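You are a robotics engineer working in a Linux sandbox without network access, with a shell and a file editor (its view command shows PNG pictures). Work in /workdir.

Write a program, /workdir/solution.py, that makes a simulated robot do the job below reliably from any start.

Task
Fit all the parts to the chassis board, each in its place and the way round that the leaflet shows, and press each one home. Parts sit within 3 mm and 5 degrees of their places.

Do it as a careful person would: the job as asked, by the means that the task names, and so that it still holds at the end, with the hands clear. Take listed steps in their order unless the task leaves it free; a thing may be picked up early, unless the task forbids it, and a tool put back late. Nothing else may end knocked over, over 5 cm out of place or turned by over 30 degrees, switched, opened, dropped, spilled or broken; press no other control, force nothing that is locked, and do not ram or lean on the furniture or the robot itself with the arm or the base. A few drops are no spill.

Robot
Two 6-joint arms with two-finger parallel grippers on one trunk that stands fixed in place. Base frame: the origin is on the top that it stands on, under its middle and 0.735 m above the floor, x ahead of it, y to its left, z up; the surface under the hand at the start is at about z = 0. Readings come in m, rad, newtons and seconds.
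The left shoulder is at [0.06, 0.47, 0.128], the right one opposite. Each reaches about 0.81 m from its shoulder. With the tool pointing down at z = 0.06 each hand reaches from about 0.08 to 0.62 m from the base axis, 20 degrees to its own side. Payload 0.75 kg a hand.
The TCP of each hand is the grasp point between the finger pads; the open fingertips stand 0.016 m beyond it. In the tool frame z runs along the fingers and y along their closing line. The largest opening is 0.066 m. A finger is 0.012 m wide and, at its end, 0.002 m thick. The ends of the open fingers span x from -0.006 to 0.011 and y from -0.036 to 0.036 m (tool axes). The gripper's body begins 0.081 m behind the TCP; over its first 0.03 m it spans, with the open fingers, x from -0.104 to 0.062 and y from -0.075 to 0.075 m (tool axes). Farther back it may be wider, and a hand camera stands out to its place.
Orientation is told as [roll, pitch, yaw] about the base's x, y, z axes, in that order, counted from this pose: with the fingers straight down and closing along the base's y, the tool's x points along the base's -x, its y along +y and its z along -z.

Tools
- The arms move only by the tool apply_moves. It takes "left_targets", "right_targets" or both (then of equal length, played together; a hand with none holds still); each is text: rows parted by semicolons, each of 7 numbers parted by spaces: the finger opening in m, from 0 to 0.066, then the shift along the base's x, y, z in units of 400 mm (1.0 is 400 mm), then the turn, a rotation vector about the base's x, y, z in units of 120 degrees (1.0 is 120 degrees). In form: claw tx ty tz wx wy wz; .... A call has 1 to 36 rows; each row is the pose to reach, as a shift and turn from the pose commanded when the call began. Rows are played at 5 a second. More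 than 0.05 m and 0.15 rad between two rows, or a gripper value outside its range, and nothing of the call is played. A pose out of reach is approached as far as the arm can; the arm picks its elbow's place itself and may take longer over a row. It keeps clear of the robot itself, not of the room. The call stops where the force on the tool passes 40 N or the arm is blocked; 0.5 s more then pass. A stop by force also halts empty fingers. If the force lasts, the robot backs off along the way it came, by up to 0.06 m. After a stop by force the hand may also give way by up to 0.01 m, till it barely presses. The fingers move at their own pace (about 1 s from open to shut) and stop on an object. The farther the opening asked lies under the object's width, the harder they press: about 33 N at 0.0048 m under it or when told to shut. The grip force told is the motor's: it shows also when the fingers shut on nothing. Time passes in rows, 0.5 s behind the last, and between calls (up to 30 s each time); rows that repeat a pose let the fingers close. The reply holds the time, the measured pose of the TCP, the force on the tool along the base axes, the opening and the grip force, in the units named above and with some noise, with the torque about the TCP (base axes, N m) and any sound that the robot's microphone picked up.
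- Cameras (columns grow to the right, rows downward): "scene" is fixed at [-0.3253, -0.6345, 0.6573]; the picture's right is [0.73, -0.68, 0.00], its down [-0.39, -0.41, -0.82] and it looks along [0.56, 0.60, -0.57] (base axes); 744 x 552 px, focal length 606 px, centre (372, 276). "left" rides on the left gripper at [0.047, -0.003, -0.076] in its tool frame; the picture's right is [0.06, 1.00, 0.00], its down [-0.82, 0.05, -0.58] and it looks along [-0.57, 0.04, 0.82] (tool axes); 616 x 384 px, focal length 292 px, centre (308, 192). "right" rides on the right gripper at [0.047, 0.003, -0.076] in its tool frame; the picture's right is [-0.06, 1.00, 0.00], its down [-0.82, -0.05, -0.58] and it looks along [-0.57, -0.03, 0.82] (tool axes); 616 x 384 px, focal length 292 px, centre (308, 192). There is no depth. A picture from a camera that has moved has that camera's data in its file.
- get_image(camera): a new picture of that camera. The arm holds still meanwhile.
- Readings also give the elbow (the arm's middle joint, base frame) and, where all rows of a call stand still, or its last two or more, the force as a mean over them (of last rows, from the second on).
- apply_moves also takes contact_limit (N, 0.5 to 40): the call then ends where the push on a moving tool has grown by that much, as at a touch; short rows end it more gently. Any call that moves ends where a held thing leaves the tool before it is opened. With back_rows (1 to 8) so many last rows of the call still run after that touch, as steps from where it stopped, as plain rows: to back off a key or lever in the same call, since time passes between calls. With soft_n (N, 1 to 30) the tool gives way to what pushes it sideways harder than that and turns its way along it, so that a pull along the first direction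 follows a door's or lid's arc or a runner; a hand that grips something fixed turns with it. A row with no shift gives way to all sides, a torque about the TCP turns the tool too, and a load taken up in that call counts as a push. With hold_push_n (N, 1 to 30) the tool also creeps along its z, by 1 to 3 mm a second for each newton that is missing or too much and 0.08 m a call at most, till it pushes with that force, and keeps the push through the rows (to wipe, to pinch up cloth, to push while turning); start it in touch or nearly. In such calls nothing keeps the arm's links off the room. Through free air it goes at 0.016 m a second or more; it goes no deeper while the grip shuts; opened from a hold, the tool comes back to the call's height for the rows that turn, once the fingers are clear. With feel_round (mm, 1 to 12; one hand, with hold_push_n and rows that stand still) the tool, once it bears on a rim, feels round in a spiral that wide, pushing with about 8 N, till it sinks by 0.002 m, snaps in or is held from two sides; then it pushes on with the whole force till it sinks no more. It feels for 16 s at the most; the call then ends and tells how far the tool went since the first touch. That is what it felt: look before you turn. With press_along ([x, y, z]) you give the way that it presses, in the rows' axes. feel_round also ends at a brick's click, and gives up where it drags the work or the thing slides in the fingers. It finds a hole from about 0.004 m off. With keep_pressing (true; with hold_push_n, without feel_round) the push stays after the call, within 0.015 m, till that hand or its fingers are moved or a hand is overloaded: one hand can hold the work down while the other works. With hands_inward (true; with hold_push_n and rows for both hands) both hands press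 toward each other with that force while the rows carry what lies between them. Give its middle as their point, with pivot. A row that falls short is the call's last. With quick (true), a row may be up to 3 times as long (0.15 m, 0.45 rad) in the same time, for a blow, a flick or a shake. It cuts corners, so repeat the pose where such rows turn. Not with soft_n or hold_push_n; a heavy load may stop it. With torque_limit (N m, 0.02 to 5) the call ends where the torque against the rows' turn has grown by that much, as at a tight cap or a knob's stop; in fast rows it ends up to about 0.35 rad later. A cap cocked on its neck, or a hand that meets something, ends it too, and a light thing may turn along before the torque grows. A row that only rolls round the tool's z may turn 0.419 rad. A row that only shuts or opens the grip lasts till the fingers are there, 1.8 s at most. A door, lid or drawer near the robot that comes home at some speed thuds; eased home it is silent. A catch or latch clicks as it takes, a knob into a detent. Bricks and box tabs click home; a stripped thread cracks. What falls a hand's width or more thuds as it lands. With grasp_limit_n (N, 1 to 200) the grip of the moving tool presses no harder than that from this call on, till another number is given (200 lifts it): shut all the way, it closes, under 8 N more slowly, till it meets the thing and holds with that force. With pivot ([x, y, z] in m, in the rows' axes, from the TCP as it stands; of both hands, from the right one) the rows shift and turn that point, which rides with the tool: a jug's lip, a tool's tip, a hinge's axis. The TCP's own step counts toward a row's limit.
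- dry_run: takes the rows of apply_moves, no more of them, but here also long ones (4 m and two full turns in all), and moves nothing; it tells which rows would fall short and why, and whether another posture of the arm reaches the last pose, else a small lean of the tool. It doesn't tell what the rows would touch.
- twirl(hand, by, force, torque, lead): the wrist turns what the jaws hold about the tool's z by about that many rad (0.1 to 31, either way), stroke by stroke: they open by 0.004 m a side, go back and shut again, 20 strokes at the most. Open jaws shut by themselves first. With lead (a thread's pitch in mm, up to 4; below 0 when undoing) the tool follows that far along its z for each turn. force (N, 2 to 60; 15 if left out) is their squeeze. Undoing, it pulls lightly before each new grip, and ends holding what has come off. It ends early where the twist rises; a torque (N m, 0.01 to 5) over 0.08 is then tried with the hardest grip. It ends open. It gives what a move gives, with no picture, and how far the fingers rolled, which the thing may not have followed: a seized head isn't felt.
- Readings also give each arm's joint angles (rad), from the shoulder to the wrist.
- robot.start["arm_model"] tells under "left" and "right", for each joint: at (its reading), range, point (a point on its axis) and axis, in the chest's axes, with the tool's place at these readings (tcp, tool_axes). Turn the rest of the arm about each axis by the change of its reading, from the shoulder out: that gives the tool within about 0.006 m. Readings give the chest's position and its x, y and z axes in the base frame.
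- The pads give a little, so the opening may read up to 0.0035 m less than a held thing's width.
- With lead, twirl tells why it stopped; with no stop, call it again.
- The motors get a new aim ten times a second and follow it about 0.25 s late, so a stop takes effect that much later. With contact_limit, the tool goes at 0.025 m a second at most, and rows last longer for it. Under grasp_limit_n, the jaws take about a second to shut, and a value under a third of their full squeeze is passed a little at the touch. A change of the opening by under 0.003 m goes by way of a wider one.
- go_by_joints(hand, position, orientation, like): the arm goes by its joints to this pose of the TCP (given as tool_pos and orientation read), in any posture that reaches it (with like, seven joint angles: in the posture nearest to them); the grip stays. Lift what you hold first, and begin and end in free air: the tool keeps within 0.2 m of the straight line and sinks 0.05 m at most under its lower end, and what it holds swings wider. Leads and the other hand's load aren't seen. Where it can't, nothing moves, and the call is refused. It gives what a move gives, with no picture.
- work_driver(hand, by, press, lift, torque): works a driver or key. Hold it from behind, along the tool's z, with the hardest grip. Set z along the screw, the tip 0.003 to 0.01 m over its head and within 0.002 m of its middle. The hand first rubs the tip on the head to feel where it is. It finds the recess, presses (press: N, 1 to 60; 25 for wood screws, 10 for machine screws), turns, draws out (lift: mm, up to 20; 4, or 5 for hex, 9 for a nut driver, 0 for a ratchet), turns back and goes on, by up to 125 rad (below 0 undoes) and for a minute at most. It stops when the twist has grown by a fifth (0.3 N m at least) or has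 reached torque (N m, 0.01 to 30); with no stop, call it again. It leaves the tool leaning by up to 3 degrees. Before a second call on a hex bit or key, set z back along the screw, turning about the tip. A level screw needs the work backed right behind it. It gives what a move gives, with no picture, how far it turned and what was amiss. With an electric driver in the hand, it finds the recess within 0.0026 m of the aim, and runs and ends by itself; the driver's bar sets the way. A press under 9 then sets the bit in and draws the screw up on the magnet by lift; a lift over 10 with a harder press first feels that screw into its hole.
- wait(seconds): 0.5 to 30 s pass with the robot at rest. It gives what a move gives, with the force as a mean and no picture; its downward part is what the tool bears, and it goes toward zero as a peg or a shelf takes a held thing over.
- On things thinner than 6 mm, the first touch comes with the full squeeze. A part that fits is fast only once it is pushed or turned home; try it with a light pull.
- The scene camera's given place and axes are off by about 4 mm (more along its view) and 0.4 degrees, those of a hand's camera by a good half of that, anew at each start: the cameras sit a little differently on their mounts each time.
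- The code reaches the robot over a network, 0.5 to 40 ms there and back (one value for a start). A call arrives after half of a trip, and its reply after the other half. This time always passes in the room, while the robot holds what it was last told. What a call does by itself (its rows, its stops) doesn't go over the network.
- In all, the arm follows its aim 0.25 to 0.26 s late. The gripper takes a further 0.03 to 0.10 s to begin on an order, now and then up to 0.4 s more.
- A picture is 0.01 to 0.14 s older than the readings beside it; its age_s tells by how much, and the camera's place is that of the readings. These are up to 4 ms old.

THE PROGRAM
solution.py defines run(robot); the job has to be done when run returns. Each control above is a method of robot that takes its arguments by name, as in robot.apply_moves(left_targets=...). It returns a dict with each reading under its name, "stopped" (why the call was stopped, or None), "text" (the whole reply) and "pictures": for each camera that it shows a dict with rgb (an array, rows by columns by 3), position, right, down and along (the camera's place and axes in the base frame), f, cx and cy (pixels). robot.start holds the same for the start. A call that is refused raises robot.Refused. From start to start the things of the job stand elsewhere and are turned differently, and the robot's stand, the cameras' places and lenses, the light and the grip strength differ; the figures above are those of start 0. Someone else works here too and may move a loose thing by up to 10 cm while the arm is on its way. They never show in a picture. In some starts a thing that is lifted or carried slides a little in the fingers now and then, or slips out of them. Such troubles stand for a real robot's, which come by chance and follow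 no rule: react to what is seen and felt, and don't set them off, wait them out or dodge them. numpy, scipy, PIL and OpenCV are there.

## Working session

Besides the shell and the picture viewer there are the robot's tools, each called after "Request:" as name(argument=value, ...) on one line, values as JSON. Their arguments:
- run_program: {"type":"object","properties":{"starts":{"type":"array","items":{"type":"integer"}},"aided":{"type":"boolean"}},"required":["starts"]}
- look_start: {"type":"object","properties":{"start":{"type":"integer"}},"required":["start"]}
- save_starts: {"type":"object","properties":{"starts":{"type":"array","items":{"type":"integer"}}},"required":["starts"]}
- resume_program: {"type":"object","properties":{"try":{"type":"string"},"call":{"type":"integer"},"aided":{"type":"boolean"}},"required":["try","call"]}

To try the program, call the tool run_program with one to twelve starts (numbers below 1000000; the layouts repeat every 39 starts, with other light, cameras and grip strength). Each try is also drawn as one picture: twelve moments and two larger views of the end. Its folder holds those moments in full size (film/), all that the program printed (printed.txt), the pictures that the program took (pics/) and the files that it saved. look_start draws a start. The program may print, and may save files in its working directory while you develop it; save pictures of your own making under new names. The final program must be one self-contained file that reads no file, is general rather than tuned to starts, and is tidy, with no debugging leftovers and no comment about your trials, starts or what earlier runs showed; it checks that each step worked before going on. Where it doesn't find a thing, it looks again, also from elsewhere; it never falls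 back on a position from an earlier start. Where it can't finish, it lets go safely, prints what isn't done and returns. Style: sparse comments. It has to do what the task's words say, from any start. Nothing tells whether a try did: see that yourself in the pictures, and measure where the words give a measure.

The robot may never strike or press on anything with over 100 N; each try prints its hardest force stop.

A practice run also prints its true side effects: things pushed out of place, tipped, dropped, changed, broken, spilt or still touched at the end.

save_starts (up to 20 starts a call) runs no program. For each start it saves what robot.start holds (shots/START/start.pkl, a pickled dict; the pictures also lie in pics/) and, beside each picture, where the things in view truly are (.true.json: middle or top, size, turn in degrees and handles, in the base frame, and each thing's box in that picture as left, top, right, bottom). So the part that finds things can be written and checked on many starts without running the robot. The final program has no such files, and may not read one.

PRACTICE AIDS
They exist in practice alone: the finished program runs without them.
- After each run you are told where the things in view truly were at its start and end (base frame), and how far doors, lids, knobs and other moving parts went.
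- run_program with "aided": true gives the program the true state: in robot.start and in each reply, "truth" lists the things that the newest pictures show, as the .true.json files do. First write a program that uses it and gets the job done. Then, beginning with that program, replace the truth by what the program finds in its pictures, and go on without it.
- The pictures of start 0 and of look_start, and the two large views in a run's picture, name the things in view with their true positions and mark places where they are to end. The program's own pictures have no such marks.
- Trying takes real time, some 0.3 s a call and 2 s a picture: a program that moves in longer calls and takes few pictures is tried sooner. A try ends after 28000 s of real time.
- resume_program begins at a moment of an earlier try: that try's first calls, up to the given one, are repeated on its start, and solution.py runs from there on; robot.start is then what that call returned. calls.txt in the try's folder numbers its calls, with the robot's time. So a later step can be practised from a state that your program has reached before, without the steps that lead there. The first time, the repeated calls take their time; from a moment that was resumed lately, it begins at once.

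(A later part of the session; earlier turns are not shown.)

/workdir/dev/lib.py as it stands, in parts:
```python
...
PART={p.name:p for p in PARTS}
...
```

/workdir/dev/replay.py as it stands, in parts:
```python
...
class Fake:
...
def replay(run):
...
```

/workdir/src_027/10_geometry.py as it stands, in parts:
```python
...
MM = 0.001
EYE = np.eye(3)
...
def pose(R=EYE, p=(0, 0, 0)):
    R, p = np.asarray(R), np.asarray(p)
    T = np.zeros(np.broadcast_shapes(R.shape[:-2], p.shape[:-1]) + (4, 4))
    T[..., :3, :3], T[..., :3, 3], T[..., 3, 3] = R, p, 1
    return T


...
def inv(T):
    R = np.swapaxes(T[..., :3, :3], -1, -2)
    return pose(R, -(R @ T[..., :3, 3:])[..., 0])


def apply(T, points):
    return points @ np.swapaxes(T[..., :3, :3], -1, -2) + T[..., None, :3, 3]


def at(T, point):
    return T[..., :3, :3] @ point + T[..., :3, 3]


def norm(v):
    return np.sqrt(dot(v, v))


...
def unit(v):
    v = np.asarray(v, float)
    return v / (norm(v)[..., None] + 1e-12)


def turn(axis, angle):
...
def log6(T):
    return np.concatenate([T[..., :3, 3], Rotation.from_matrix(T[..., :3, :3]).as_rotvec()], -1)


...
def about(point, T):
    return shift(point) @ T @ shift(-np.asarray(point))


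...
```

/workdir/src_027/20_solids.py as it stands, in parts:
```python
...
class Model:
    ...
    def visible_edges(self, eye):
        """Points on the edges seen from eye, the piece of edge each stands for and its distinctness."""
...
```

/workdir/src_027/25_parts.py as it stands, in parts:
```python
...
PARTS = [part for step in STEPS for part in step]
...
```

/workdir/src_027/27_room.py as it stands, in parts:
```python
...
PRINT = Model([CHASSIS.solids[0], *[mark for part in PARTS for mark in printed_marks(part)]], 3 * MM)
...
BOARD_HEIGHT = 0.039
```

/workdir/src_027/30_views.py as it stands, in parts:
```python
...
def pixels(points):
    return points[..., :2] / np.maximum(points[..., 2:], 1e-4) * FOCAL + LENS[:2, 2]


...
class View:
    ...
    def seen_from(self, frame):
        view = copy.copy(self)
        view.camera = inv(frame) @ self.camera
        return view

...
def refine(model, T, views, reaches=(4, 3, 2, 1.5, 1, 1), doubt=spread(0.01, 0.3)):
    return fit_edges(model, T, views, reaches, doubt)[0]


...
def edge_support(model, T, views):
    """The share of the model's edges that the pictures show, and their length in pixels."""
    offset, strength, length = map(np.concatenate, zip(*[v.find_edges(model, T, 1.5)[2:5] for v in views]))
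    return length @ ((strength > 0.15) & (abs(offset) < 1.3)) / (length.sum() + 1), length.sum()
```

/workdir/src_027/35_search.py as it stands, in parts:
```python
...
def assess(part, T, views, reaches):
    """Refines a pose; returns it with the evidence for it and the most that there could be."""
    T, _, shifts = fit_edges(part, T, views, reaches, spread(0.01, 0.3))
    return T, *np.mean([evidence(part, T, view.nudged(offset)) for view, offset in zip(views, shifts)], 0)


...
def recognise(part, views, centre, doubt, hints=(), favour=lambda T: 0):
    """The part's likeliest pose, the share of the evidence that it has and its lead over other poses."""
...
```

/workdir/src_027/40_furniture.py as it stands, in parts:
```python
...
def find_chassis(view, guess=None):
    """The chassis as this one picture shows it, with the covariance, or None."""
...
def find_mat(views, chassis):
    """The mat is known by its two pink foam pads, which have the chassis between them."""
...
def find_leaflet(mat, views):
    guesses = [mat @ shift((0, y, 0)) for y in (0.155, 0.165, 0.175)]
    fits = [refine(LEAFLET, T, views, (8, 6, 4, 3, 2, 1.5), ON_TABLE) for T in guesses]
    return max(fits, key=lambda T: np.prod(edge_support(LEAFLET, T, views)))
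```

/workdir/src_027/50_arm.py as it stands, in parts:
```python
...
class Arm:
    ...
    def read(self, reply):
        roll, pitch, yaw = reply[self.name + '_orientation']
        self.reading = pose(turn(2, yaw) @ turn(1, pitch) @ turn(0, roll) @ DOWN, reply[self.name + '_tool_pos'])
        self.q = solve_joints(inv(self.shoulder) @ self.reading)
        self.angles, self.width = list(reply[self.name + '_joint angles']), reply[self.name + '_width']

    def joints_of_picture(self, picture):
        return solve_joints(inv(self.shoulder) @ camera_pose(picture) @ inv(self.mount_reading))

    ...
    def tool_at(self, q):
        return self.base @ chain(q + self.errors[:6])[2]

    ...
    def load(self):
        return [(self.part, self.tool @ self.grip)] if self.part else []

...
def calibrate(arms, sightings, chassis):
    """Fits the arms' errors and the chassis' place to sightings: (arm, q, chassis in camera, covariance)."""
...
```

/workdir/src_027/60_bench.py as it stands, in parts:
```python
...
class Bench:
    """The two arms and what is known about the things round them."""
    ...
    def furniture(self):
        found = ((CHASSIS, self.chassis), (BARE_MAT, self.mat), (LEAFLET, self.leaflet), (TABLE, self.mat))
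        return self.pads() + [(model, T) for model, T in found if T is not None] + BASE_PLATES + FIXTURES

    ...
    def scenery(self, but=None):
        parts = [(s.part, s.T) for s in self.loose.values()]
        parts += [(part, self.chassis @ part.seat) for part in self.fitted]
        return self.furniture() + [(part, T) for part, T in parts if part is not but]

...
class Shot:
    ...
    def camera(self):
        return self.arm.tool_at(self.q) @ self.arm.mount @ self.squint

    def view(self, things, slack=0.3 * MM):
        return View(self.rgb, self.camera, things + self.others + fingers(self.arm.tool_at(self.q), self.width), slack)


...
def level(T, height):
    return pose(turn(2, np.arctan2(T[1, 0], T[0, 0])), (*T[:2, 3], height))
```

View /workdir/tmp/m.png

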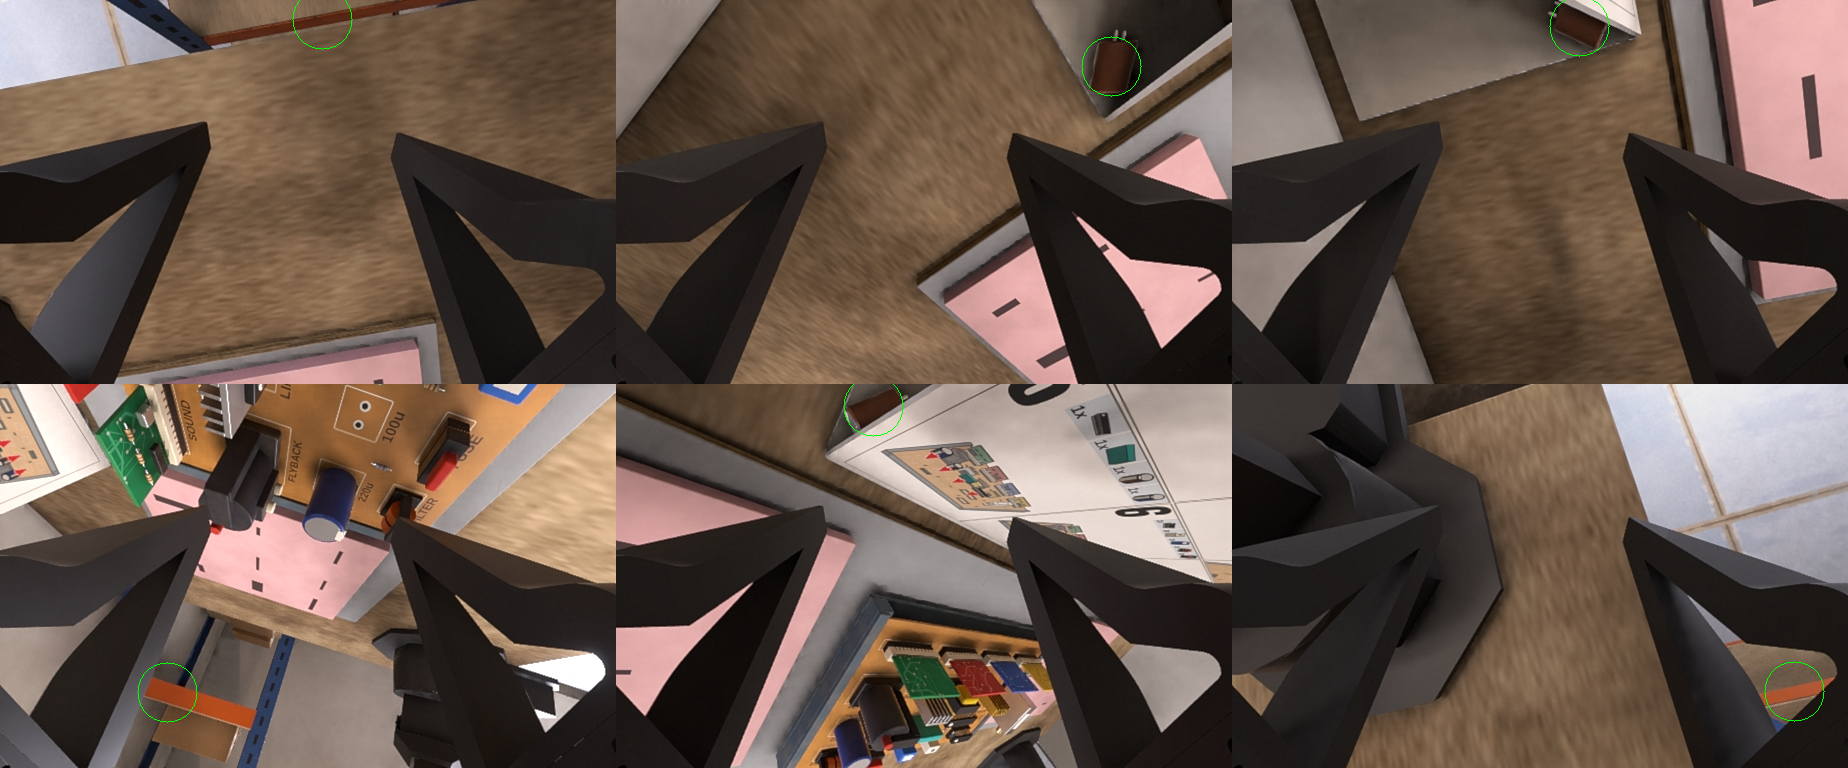

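```bash
cd /workdir; grep -n -B7 -A4 ' wait' runs/027_start138/calls.txt | awk '{printf "%s %s %s | ",$1,$2,substr($4,1,7)}' | cut -c1-2200; echo; ls runs/027_start138/pics | grep png | sort -n | tail -100 | tr '\n' ' '; python3 - <<'E'
import glob,cv2,numpy as np
T=[]
for s in (124,147,117,125,128,132,136,137,138,146,150,152):
    F=sorted(glob.glob(f'/workdir/runs/027_start{s}/pics/*.png'),key=lambda f:int(f.split('/')[-1].split('_')[0]))
    im=cv2.imread(F[-2]); cv2.putText(im,str(s),(5,375),0,1,(0,255,0),2); T.append(im)
cv2.imwrite('/workdir/tmp/m.png',np.vstack([np.hstack(T[k:k+3]) for k in (0,3,6,9)]))
E
```

```text
312-312 782.3 apply_m | 313-313 785.8 apply_m | 314-314 786.9 apply_m | 315-315 786.9 get_ima | 316-316 788.5 apply_m | 317-317 789.8 apply_m | 318-318 796.6 apply_m | 319:319 798.1 wait | 320-320 799.0 apply_m | 321-321 801.7 apply_m | 322-322 802.5 go_by_j | 323-323 806.2 apply_m | --   | 354-354 872.1 apply_m | 355-355 872.1 get_ima | 356-356 873.7 apply_m | 357-357 874.6 apply_m | 358-358 875.3 apply_m | 359-359 876.6 apply_m | 360-360 881.0 apply_m | 361:361 882.6 wait | 362-362 883.5 apply_m | 363-363 886.2 apply_m | 364-364 887.0 go_by_j | 365-365 891.3 apply_m | --   | 396-396 959.0 apply_m | 397-397 959.0 get_ima | 398-398 960.1 apply_m | 399-399 960.8 apply_m | 400-400 961.6 apply_m | 401-401 963.0 apply_m | 402-402 969.1 apply_m | 403:403 970.6 wait | 404-404 971.5 apply_m | 405-405 973.8 apply_m | 406-406 974.7 go_by_j | 407-407 977.5 apply_m | --   | 438-438 1042.0 apply_m | 439-439 1043.4 apply_m | 440-440 1046.1 apply_m | 441-441 1046.1 get_ima | 442-442 1047.6 apply_m | 443-443 1048.9 apply_m | 444-444 1051.0 apply_m | 445:445 1052.5 wait | 446-446 1053.4 apply_m | 447-447 1055.3 apply_m | 448-448 1056.1 go_by_j | 449-449 1058.8 apply_m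 | --   | 505-505 1171.0 apply_m | 506-506 1171.8 apply_m | 507-507 1172.5 apply_m | 508-508 1173.2 apply_m | 509-509 1173.8 apply_m | 510-510 1175.2 apply_m | 511-511 1178.3 apply_m | 512:512 1179.8 wait | 513-513 1180.7 apply_m | 514-514 1183.7 apply_m | 515-515 1184.8 go_by_j | 516-516 1189.2 apply_m | --   | 566-566 1290.6 apply_m | 567-567 1294.1 apply_m | 568-568 1296.8 apply_m | 569-569 1296.8 get_ima | 570-570 1298.2 apply_m | 571-571 1299.3 apply_m | 572-572 1301.9 apply_m | 573:573 1303.4 wait | 574-574 1304.4 apply_m | 575-575 1307.3 apply_m | 576-576 1308.1 go_by_j | 577-577 1312.4 apply_m | --   | 612-612 1382.8 apply_m | 613-613 1383.5 apply_m | 614-614 1384.2 apply_m | 615-615 1384.9 apply_m | 616-616 1385.6 apply_m | 617-617 1386.9 apply_m | 618-618 1391.5 apply_m | 619:619 1393.0 wait | 620-620 1393.9 apply_m | 621-621 1396.2 apply_m | 622-622 1397.0 go_by_j | 623-623 1400.1 apply_m | --   | 676-676 1502.3 apply_m | 677-677 1503.0 apply_m | 678-678 1503.8 apply_m | 679-679 1504.5 apply_m | 680-680 

1127_left.png 1129_left.png 1131_left.png 1134_left.png 1142_right.png 1144_right.png 1146_right.png 1148_right.png 1149_left.png 1153_right.png 1162_left.png 1164_left.png 1166_left.png 1168_left.png 1169_right.png 1174_right.png 1183_right.png 1185_right.png 1188_right.png 1191_right.png 1198_left.png 1200_left.png 1202_left.png 1204_left.png 1205_right.png 1211_left.png 1222_right.png 1224_right.png 1226_right.png 1228_right.png 1229_left.png 1235_left.png 1247_right.png 1249_right.png 1253_right.png 1257_right.png 1263_left.png 1265_left.png 1267_left.png 1269_left.png 1270_right.png 1276_left.png 1287_right.png 1289_right.png 1291_right.png 1293_right.png 1294_left.png 1298_left.png 1316_left.png 1319_left.png 1321_left.png 1326_left.png 1334_left.png 1337_left.png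 1339_left.png 1344_left.png 1352_left.png 1355_left.png 1358_left.png 1361_left.png 1372_left.png 1375_left.png 1380_left.png 1385_left.png 1393_left.png 1395_left.png 1397_left.png 1400_left.png 1412_left.png 1415_left.png 1417_left.png 1420_left.png 1435_left.png 1438_left.png 1440_left.png 1444_left.png 1457_left.png 1460_left.png 1463_left.png 1466_left.png 1477_left.png 1480_left.png 1483_left.png 1486_left.png 1495_right.png 1497_right.png 1499_right.png 1501_right.png 1502_left.png 1507_right.png 1519_left.png 1521_left.png 1523_left.png 1525_left.png 1526_right.png 1531_right.png 1542_right.png 1544_right.png 1546_right.png 1548_right.png 
```

View /workdir/tmp/m.png

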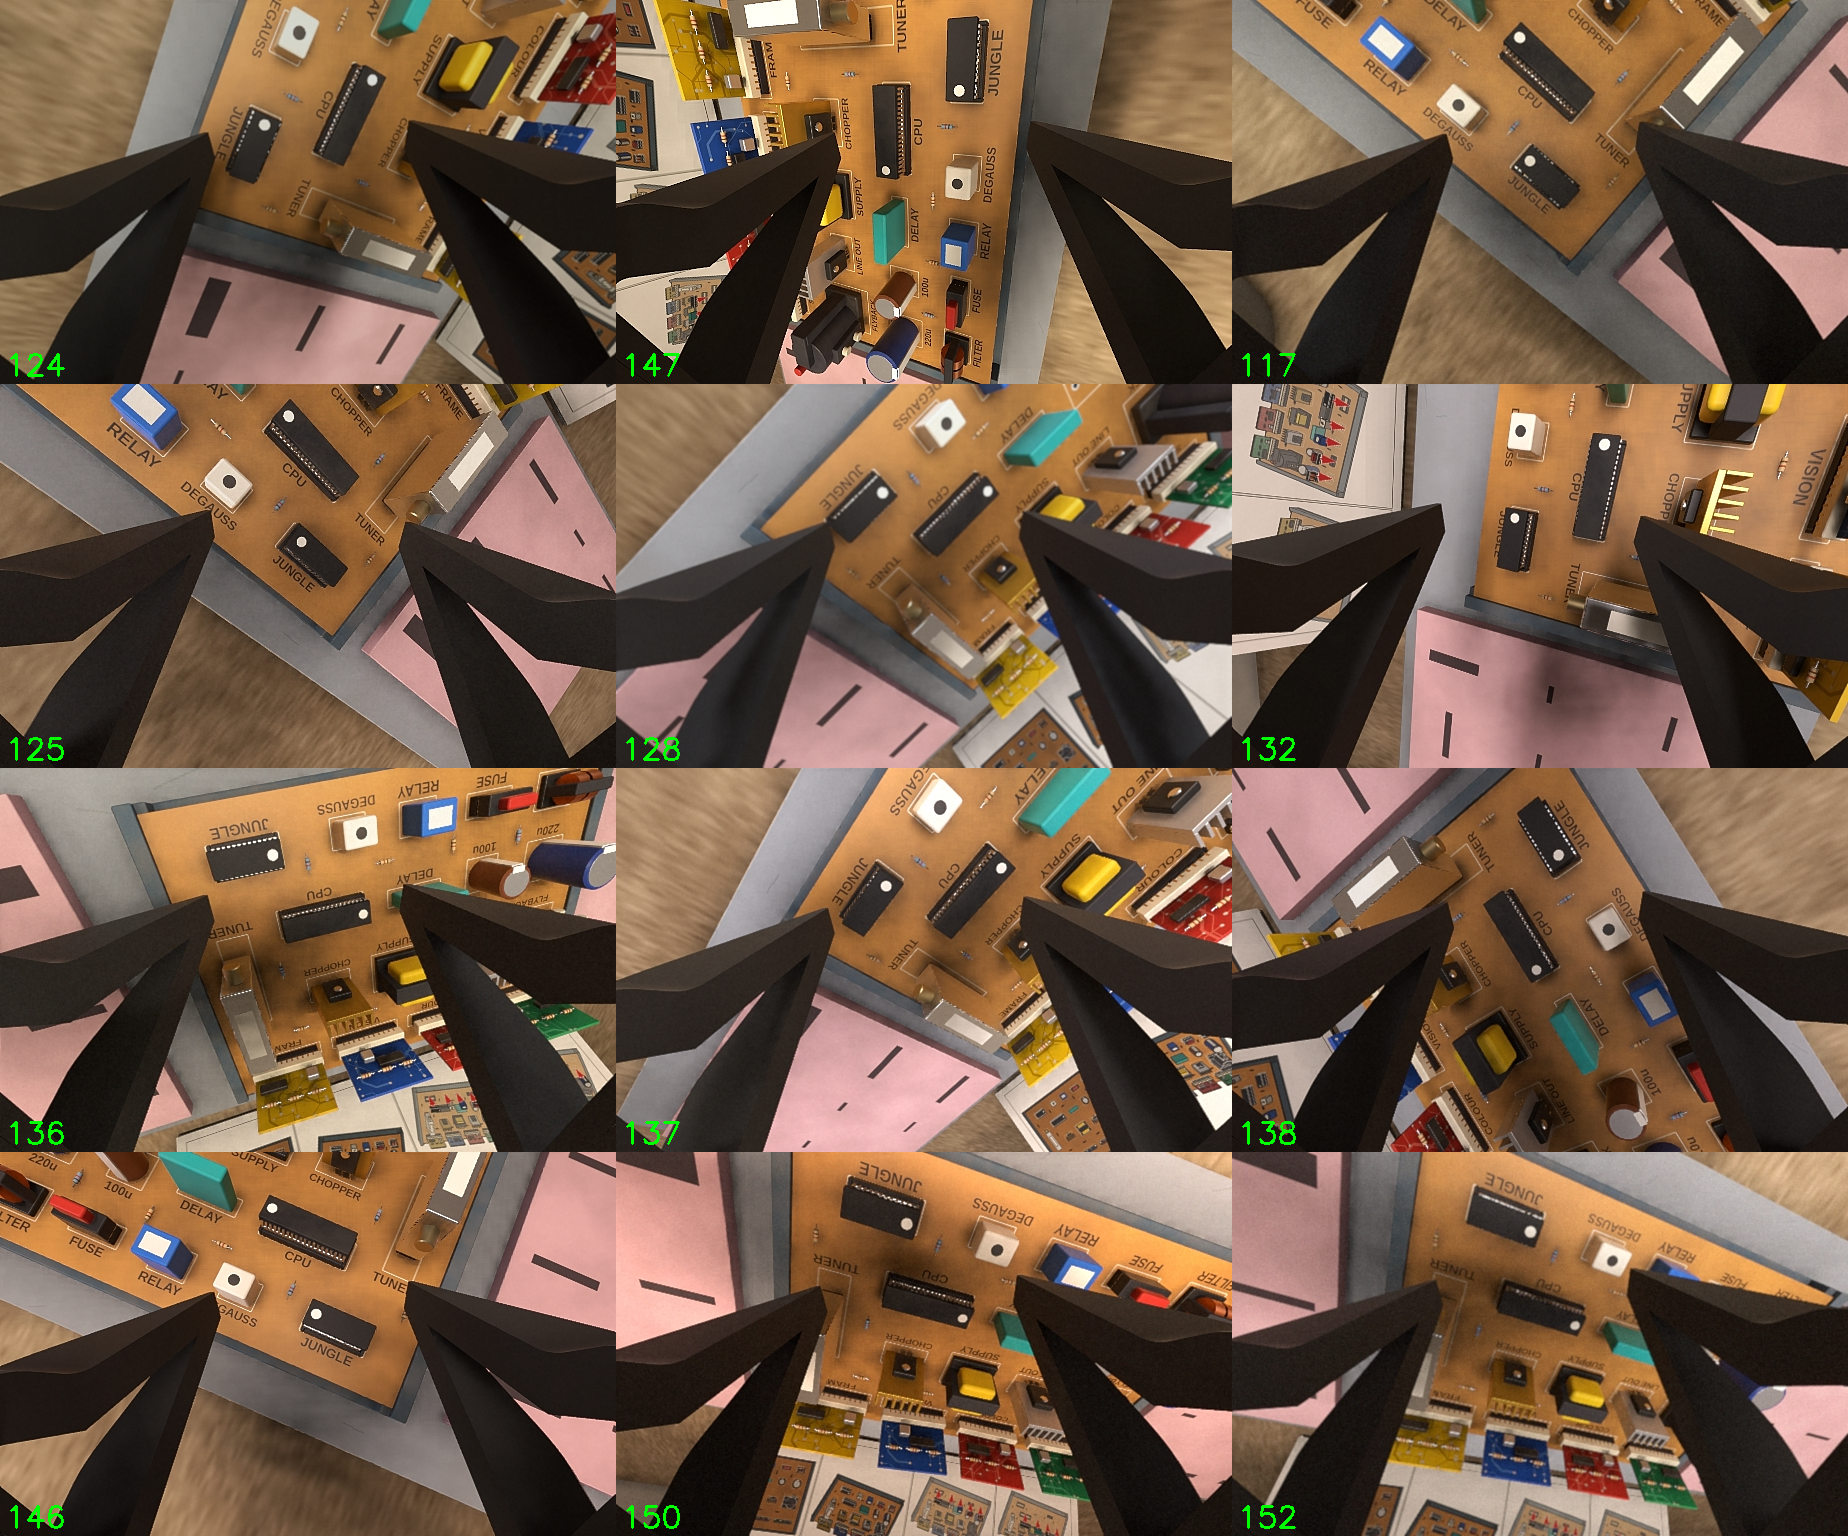

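Request:
save_starts(starts=[124,147,117,125,128,132,136,137,138,146,150,152])

```text
shots/124: start.pkl, pics/000_scene.true.json, pics/000_right.true.json, pics/000_left.true.json
shots/147: start.pkl, pics/000_scene.true.json, pics/000_right.true.json, pics/000_left.true.json
shots/117: start.pkl, pics/000_scene.true.json, pics/000_right.true.json, pics/000_left.true.json
shots/125: start.pkl, pics/000_scene.true.json, pics/000_right.true.json, pics/000_left.true.json
shots/128: start.pkl, pics/000_scene.true.json, pics/000_right.true.json, pics/000_left.true.json
shots/132: start.pkl, pics/000_scene.true.json, pics/000_right.true.json, pics/000_left.true.json
shots/136: start.pkl, pics/000_scene.true.json, pics/000_right.true.json, pics/000_left.true.json
shots/137: start.pkl, pics/000_scene.true.json, pics/000_right.true.json, pics/000_left.true.json
shots/138: start.pkl, pics/000_scene.true.json, pics/000_right.true.json, pics/000_left.true.json
shots/146: start.pkl, pics/000_scene.true.json, pics/000_right.true.json, pics/000_left.true.json
shots/150: start.pkl, pics/000_scene.true.json, pics/000_right.true.json, pics/000_left.true.json
shots/152: start.pkl, pics/000_scene.true.json, pics/000_right.true.json, pics/000_left.true.json
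```

```bash
cd /workdir && cat > dev/r27.py <<'E'
import sys,glob,json,pickle,os
exec(open('/workdir/dev/replay.py').read())
def pics(s): return [f for f in sorted(glob.glob(f'/workdir/runs/027_start{s}/pics/*.png'),key=lambda f:int(f.split('/')[-1].split('_')[0])) if '/000_' not in f]
def shot_of(b,f,w=.066):
    a=b.arms['right' in f]; return Shot(cv2.imread(f)[...,::-1].copy(),a,a.joints_of_picture(json.load(open(f[:-3]+'json'))),w,[],pose())
def bench_of(s):
    b=Bench(Fake(pickle.load(open(f'/workdir/shots/{s}/start.pkl','rb')))); b.keep_out=[]; c=f'/workdir/tmp/cal27_{s}.pkl'
    if not os.path.exists(c):
        S=[shot_of(b,f) for f in pics(s)[:22]]; sg=[]
        for x in S:
            v=x.view([],1e-6); fd=find_chassis(v,b.chassis if sum(g[0] is x.arm for g in sg)>2 else None)
            if fd:
                sg.append((x.arm,x.q,inv(v.camera)@fd[0],fd[1]))
                if b.chassis is None: b.chassis=level(fd[0],BOARD_HEIGHT)
                b.chassis=calibrate(b.arms,sg,b.chassis)
        if s in (128,138):
            b.mat=find_mat([x.view(b.furniture()) for x in S],b.chassis); b.leaflet=find_leaflet(b.mat,[x.view(b.furniture()) for x in S])
        pickle.dump(([a.errors for a in b.arms],b.chassis,b.mat,b.leaflet),open(c,'wb'))
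    e,b.chassis,b.mat,b.leaflet=pickle.load(open(c,'rb'))
    for a,x in zip(b.arms,e): a.errors=x
    return b
E
cat > dev/v27.py <<'E'
exec(open('/workdir/dev/r27.py').read())
for s in map(int,sys.argv[1:]):
    b=bench_of(s); b.fitted=list(PARTS); S=[shot_of(b,f) for f in pics(s)[-4:]]
    b.chassis=refine(PRINT,b.chassis,[x.view(b.scenery()) for x in S],(5,3,2,1.5)); out=[]
    for n in ('yellow card','relay','thermistor','short chip'):
        p=PART[n]; seat=b.chassis@p.seat; T,f,m=assess(p,seat,[x.view(b.scenery(p)) for x in S],(3,2,1.5,1)); d=log6(about(-p.centre,inv(seat)@T))
        out.append('%s %.1fmm z%+.1f %.1fdeg %.2f'%(n[:6],norm(d[:3])/MM,d[2]/MM,np.degrees(norm(d[3:])),f/m))
    print(s,' | '.join(out))
E
python3 dev/v27.py 124 147 117 125 128 132 & python3 dev/v27.py 136 137 138 146 150 152; wait
python3 - <<'E'
exec(open('/workdir/dev/r27.py').read())
P=pics(138); calls=[int(l.split()[0]) for l in open('/workdir/runs/027_start138/calls.txt') if 'get_image' in l]
T=[]
for c in (315,355,397,441,505,569,610,675):
    k=max(i for i,x in enumerate(calls) if x<=c)
    if c==315: T.append(cv2.imread(P[k-2]))
    T.append(cv2.imread(P[k])); print(c,k,P[k],json.load(open(P[k][:-3]+'json'))['position'])
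cv2.imwrite('/workdir/tmp/m.png',np.vstack([np.hstack(T[k:k+3]) for k in (0,3,6)]))
E
```

```text
136 yellow 0.8mm z-0.2 1.4deg 0.60 | relay 0.8mm z-0.7 1.5deg 0.67 | thermi 0.9mm z+0.0 3.1deg 0.61 | short  0.7mm z+0.0 3.2deg 0.47
137 yellow 0.5mm z+0.5 1.3deg 0.65 | relay 2.7mm z+2.0 2.5deg 0.73 | thermi 0.6mm z-0.2 0.5deg 0.85 | short  0.7mm z+0.4 2.7deg 0.48
138 yellow 0.5mm z+0.3 1.5deg 0.66 | relay 0.9mm z+0.1 1.2deg 0.62 | thermi 2.3mm z+2.2 9.0deg 0.88 | short  5.2mm z-4.8 4.0deg 0.56
146 yellow 0.6mm z+0.2 1.4deg 0.72 | relay 0.3mm z-0.2 0.7deg 0.62 | thermi 0.8mm z+0.4 1.4deg 0.62 | short  0.9mm z+0.7 2.8deg 0.47
150 yellow 0.4mm z+0.2 0.5deg 0.62 | relay 1.1mm z-0.1 0.3deg 0.54 | thermi 0.4mm z+0.0 1.0deg 0.67 | short  0.7mm z-0.4 2.0deg 0.51
152 yellow 0.5mm z-0.3 1.8deg 0.57 | relay 0.6mm z+0.3 1.6deg 0.56 | thermi 1.1mm z+0.7 5.1deg 0.59 | short  0.9mm z+0.9 5.5deg 0.49
124 yellow 0.9mm z+0.7 0.8deg 0.56 | relay 0.9mm z-0.3 1.7deg 0.52 | thermi 1.0mm z+0.3 3.1deg 0.66 | short  3.2mm z+3.0 5.9deg 0.48
147 yellow 1.1mm z+0.9 1.8deg 0.62 | relay 0.9mm z-0.3 1.0deg 0.62 | thermi 0.5mm z+0.0 1.7deg 0.57 | short  2.2mm z+2.2 1.1deg 0.53
117 yellow 0.5mm z+0.4 1.0deg 0.59 | relay 0.6mm z-0.6 0.5deg 0.61 | thermi 0.8mm z+0.2 3.9deg 0.49 | short  0.3mm z+0.0 2.1deg 0.41
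125 yellow 0.4mm z+0.4 0.9deg 0.67 | relay 0.7mm z-0.5 0.9deg 0.77 | thermi 0.3mm z+0.3 0.3deg 0.79 | short  0.4mm z+0.3 1.6deg 0.49
128 yellow 0.7mm z+0.6 1.2deg 0.61 | relay 0.4mm z-0.2 0.3deg 0.62 | thermi 0.5mm z+0.5 2.2deg 0.59 | short  0.6mm z-0.5 3.9deg 0.45
132 yellow 0.5mm z+0.1 0.4deg 0.79 | relay 0.9mm z+0.4 1.2deg 0.64 | thermi 0.8mm z+0.8 1.9deg 0.64 | short  0.8mm z+0.5 1.9deg 0.49
315 125 /workdir/runs/027_start138/pics/362_left.png [0.3703, 0.049, 0.15]
355 135 /workdir/runs/027_start138/pics/404_right.png [0.3856, -0.0333, 0.1549]
397 145 /workdir/runs/027_start138/pics/448_right.png [0.3881, -0.1821, 0.1817]
441 158 /workdir/runs/027_start138/pics/493_right.png [0.3848, -0.1743, 0.1874]
505 174 /workdir/runs/027_start138/pics/556_right.png [0.3504, -0.0332, 0.1682]
569 190 /workdir/runs/027_start138/pics/625_left.png [0.3214, -0.0084, 0.1367]
610 200 /workdir/runs/027_start138/pics/667_right.png [0.3355, -0.0829, 0.158]
675 216 /workdir/runs/027_start138/pics/734_right.png [0.3107, -0.1698, 0.1757]
```

View /workdir/tmp/m.png

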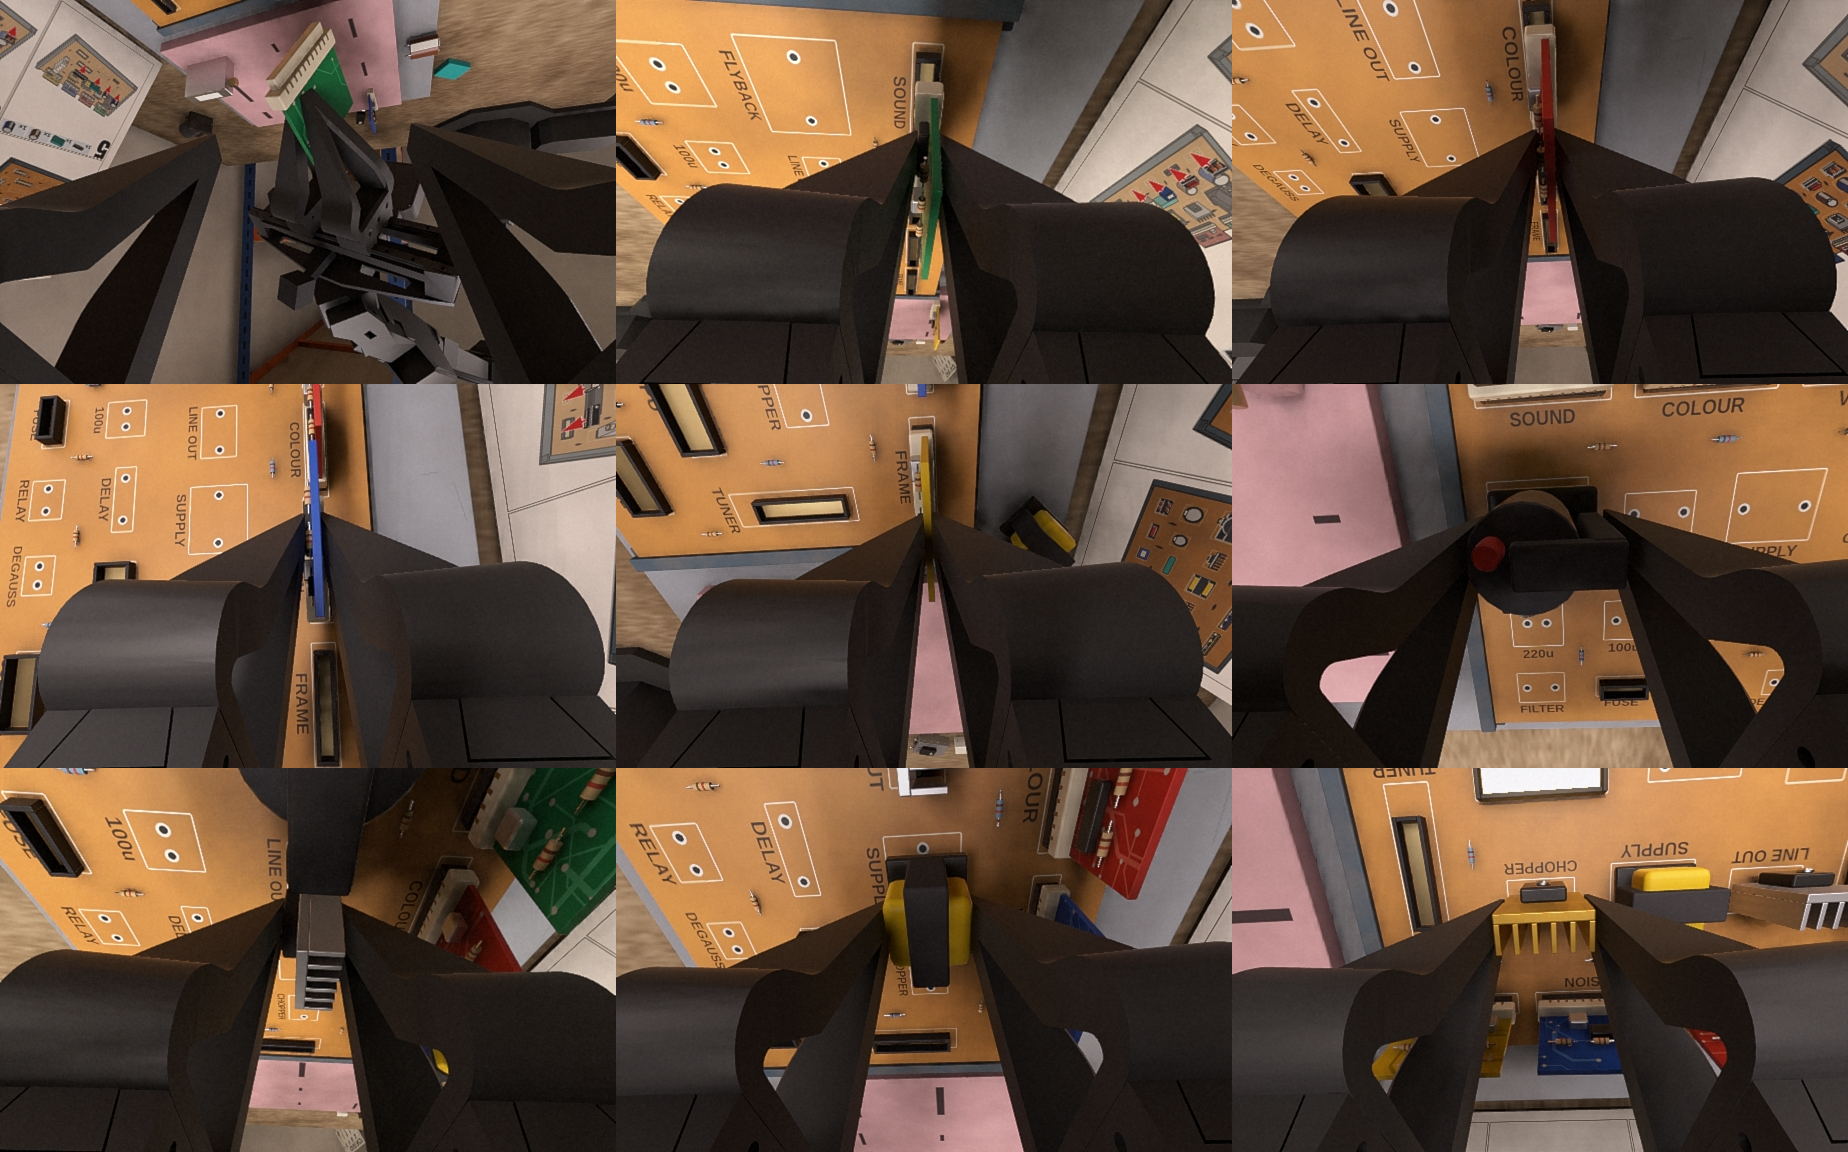

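```bash
cd /workdir && awk '$1>=1235 && $1<=1425{printf "%s:%.0f%s ",$1,$2,substr($4,1,2)}' runs/027_start138/calls.txt | cut -c1-1500; python3 - <<'E'
exec(open('/workdir/dev/r27.py').read())
T=[cv2.imread(f'/workdir/runs/027_start138/pics/{n}_left.png') for n in (1316,1321,1326,1344,1385,1486)]
b=bench_of(138); p=PART['short chip']; print()
for tr in ((1316,1319,1321,1326),(1334,1337,1339,1344),(1372,1375,1380,1385),(1477,1480,1483,1486)):
    S=[shot_of(b,f'/workdir/runs/027_start138/pics/{n}_left.png') for n in tr]
    A=0;B=0
    for x in S[:3]:
        d=(x.camera[:3,:3]@turn(0,.25))[:,2]; M=EYE-np.outer(d,d); A=A+M; B=B+M@x.camera[:3,3]
    c=np.linalg.solve(A,B); X,sh,ld=recognise(p,[x.view(b.scenery()) for x in S[:3]],c,.014); t=S[3].arm.tool_at(S[3].q)
    print((at(X,p.centre)/MM).round(1),X[:3,2].round(2),X[:3,0].round(2),round(sh,2),'tool',(t[:3,3]/MM).round(),t[:3,2].round(2),t[:3,1].round(2),'q',S[3].q.round(2))
C=[]
for s,n in ((138,'short chip'),(138,'thermistor'),(124,'short chip'),(147,'short chip'),(152,'short chip'),(152,'thermistor')):
    b=bench_of(s); b.fitted=list(PARTS); S=[shot_of(b,f) for f in pics(s)[-4:]]; p=PART[n]; V=[]
    for x in S:
        v=x.view(b.scenery(),1e-6); B=refine(PRINT,b.chassis,[v],(5,3,2,1.5,1)); v=x.view(b.scenery(p),1e-4).seen_from(B)
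        if edge_support(p,p.seat,[v])[1]>100: V.append(v)
    X=refine(p,p.seat,V,(2,1.5,1),(.005,.005,1e-5,1e-5,1e-5,.2)); d=log6(about(-p.centre,inv(p.seat)@X))
    Y=refine(p,p.seat,V,(1.5,1,1)); e=log6(about(-p.centre,inv(p.seat)@Y))
    print(s,n,'views',len(V),'flat',(d[:2]/MM).round(1),np.degrees(d[5]).round(1),edge_support(p,X,V)[0].round(2),'free',(e[:3]/MM).round(1),np.degrees(e[3:]).round(1),edge_support(p,Y,V)[0].round(2))
    v=min(V,key=lambda v:unit(v.camera[:3,3]-p.seat[:3,3])[2]); M=inv(v.camera)@p.seat; u=pixels(apply(M,p.visible_edges(inv(M)[:3,3])[0])); c=u.mean(0)
    im=cv2.warpAffine(np.uint8(255*(v.rgb[...,::-1]/255)**.6),np.float32([[3,0,154-3*c[0]],[0,3,154-3*c[1]]]),(308,308),flags=cv2.INTER_CUBIC)
    for q in (u-c)*3+154: cv2.circle(im,(int(q[0]),int(q[1])),0,(0,255,0))
    C.append(im)
cv2.imwrite('/workdir/tmp/m.png',np.vstack([np.hstack(T[k:k+3]) for k in (0,3)]+[np.hstack(C)]))
E
```

```text
1235:2593ap 1236:2594ap 1237:2594ap 1238:2596ap 1239:2602ap 1240:2603wa 1241:2604ap 1242:2606ap 1243:2607go 1244:2612ap 1245:2613ap 1246:2613ge 1247:2617ap 1248:2618ap 1249:2618ge 1250:2622ap 1251:2622ge 1252:2627ap 1253:2630ap 1254:2632ap 1255:2633ap 1256:2633ge 1257:2635ap 1258:2637wa 1259:2637ap 1260:2639ap 1261:2640go 1262:2644ap 1263:2646ap 1264:2646ge 1265:2650ap 1266:2653ap 1267:2653ge 1268:2656ap 1269:2656ge 1270:2662ap 1271:2665ap 1272:2669ap 1273:2670ap 1274:2670ge 1275:2672ap 1276:2673wa 1277:2674ap 1278:2676ap 1279:2676go 1280:2682ap 1281:2685ap 1282:2685ge 1283:2689ap 1284:2691ap 1285:2691ge 1286:2698ap 1287:2699ap 1288:2699ge 1289:2704ap 1290:2706ap 1291:2706ge 1292:2707ap 1293:2708ap 1294:2709ap 1295:2710ap 1296:2711wa 1297:2712ap 1298:2714ap 1299:2715go 1300:2719ap 1301:2722ap 1302:2722ge 1303:2727ap 1304:2729ap 1305:2729ge 1306:2733ap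 1307:2737ap 1308:2739ap 1309:2739ge 1310:2744ap 1311:2747ap 1312:2751ap 1313:2752ap 1314:2752ge 1315:2754ap 1316:2755wa 1317:2756ap 1318:2758ap 1319:2758go 1320:2764ap 1321:2768ap 1322:2768ge 1323:2773ap 1324:2773ge 1325:2776ap 1326:2776ge 1327:2780ap 1328:2780ap 1329:2780ge 1330:2782ap 1331:2783ap 1332:2784ap 1333:2784ap 1334:2785ap 1335:2787wa 1336:2788ap 1337:2789ap 1338:2790go 1339:2796ap 1340:2798ap 1341:2798ge 1342:2802ap 1343:2804ap 1344:2804ge 1345:2808ap 1346:2808ge 1347:2814ap 1348:2815ap 1349:2815ge 1350:2817ap 1351:2818ap 1352:2818ap 1353:2819ap 1354:2820ap 1355:2821ap 1356:2821ap 1357:2822ap 1358:2824wa 1359:2825ap 

[276.2 317.8  10.2] [-0.33  0.08  0.94] [-0.23 -0.97  0.  ] 0.72 tool [272. 353.  42.] [ 0.17 -0.55 -0.82] [-0.92  0.21 -0.33] q [-0.02 -0.23  1.11 -1.    0.71 -0.54]
[276.  313.8  11.1] [ 0.73 -0.21  0.65] [-0.28 -0.96  0.  ] 0.79 tool [244. 322.  38.] [ 0.62 -0.18 -0.76] [ 0.28  0.96 -0.01] q [-1.07 -0.37  1.3   1.37  0.46 -2.05]
[276.1 313.7  11.1] [ 0.74 -0.22  0.63] [-0.28 -0.96 -0.02] 0.79 tool [246. 322.  40.] [ 0.61 -0.16 -0.77] [0.28 0.96 0.02] q [-1.06 -0.36  1.28  1.27  0.48 -1.93]
[285.4 311.5  13.7] [ 0.05 -0.06 -1.  ] [-0.28 -0.96  0.05] 0.63 tool [285. 314.  56.] [ 0.05 -0.06 -1.  ] [ 0.28  0.96 -0.04] q [-0.58 -0.14  0.78 -0.06  0.83 -0.3 ]
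138 short chip views 1 flat [-0.1 -0.1] 0.0 0.87 free [ 1.8  0.1 -4.4] [ 0.6 -3.6 -0.1] 0.95
138 thermistor views 1 flat [-1.  0.] 0.4 0.99 free [ 0.7 -0.7  3.9] [-2.6 -8.3  0.3] 0.99
124 short chip views 1 flat [-0.6  0.2] -0.8 0.95 free [-0.1  0.1 -1.2] [-1.  -3.4 -0.6] 0.94
147 short chip views 2 flat [0.  0.2] -0.2 0.95 free [-0.1  0.1 -0.1] [ 0.3  1.7 -0.4] 0.92
152 short chip views 1 flat [-0.5  0.1] 0.0 0.99 free [ 0.  -0.1  1.5] [-0.4 -6.1 -0.8] 0.99
152 thermistor views 1 flat [-0.4  0.2] -0.1 0.84 free [ 1.4 -0.2  2.7] [ 1.1 -4.  -0.7] 0.96
```

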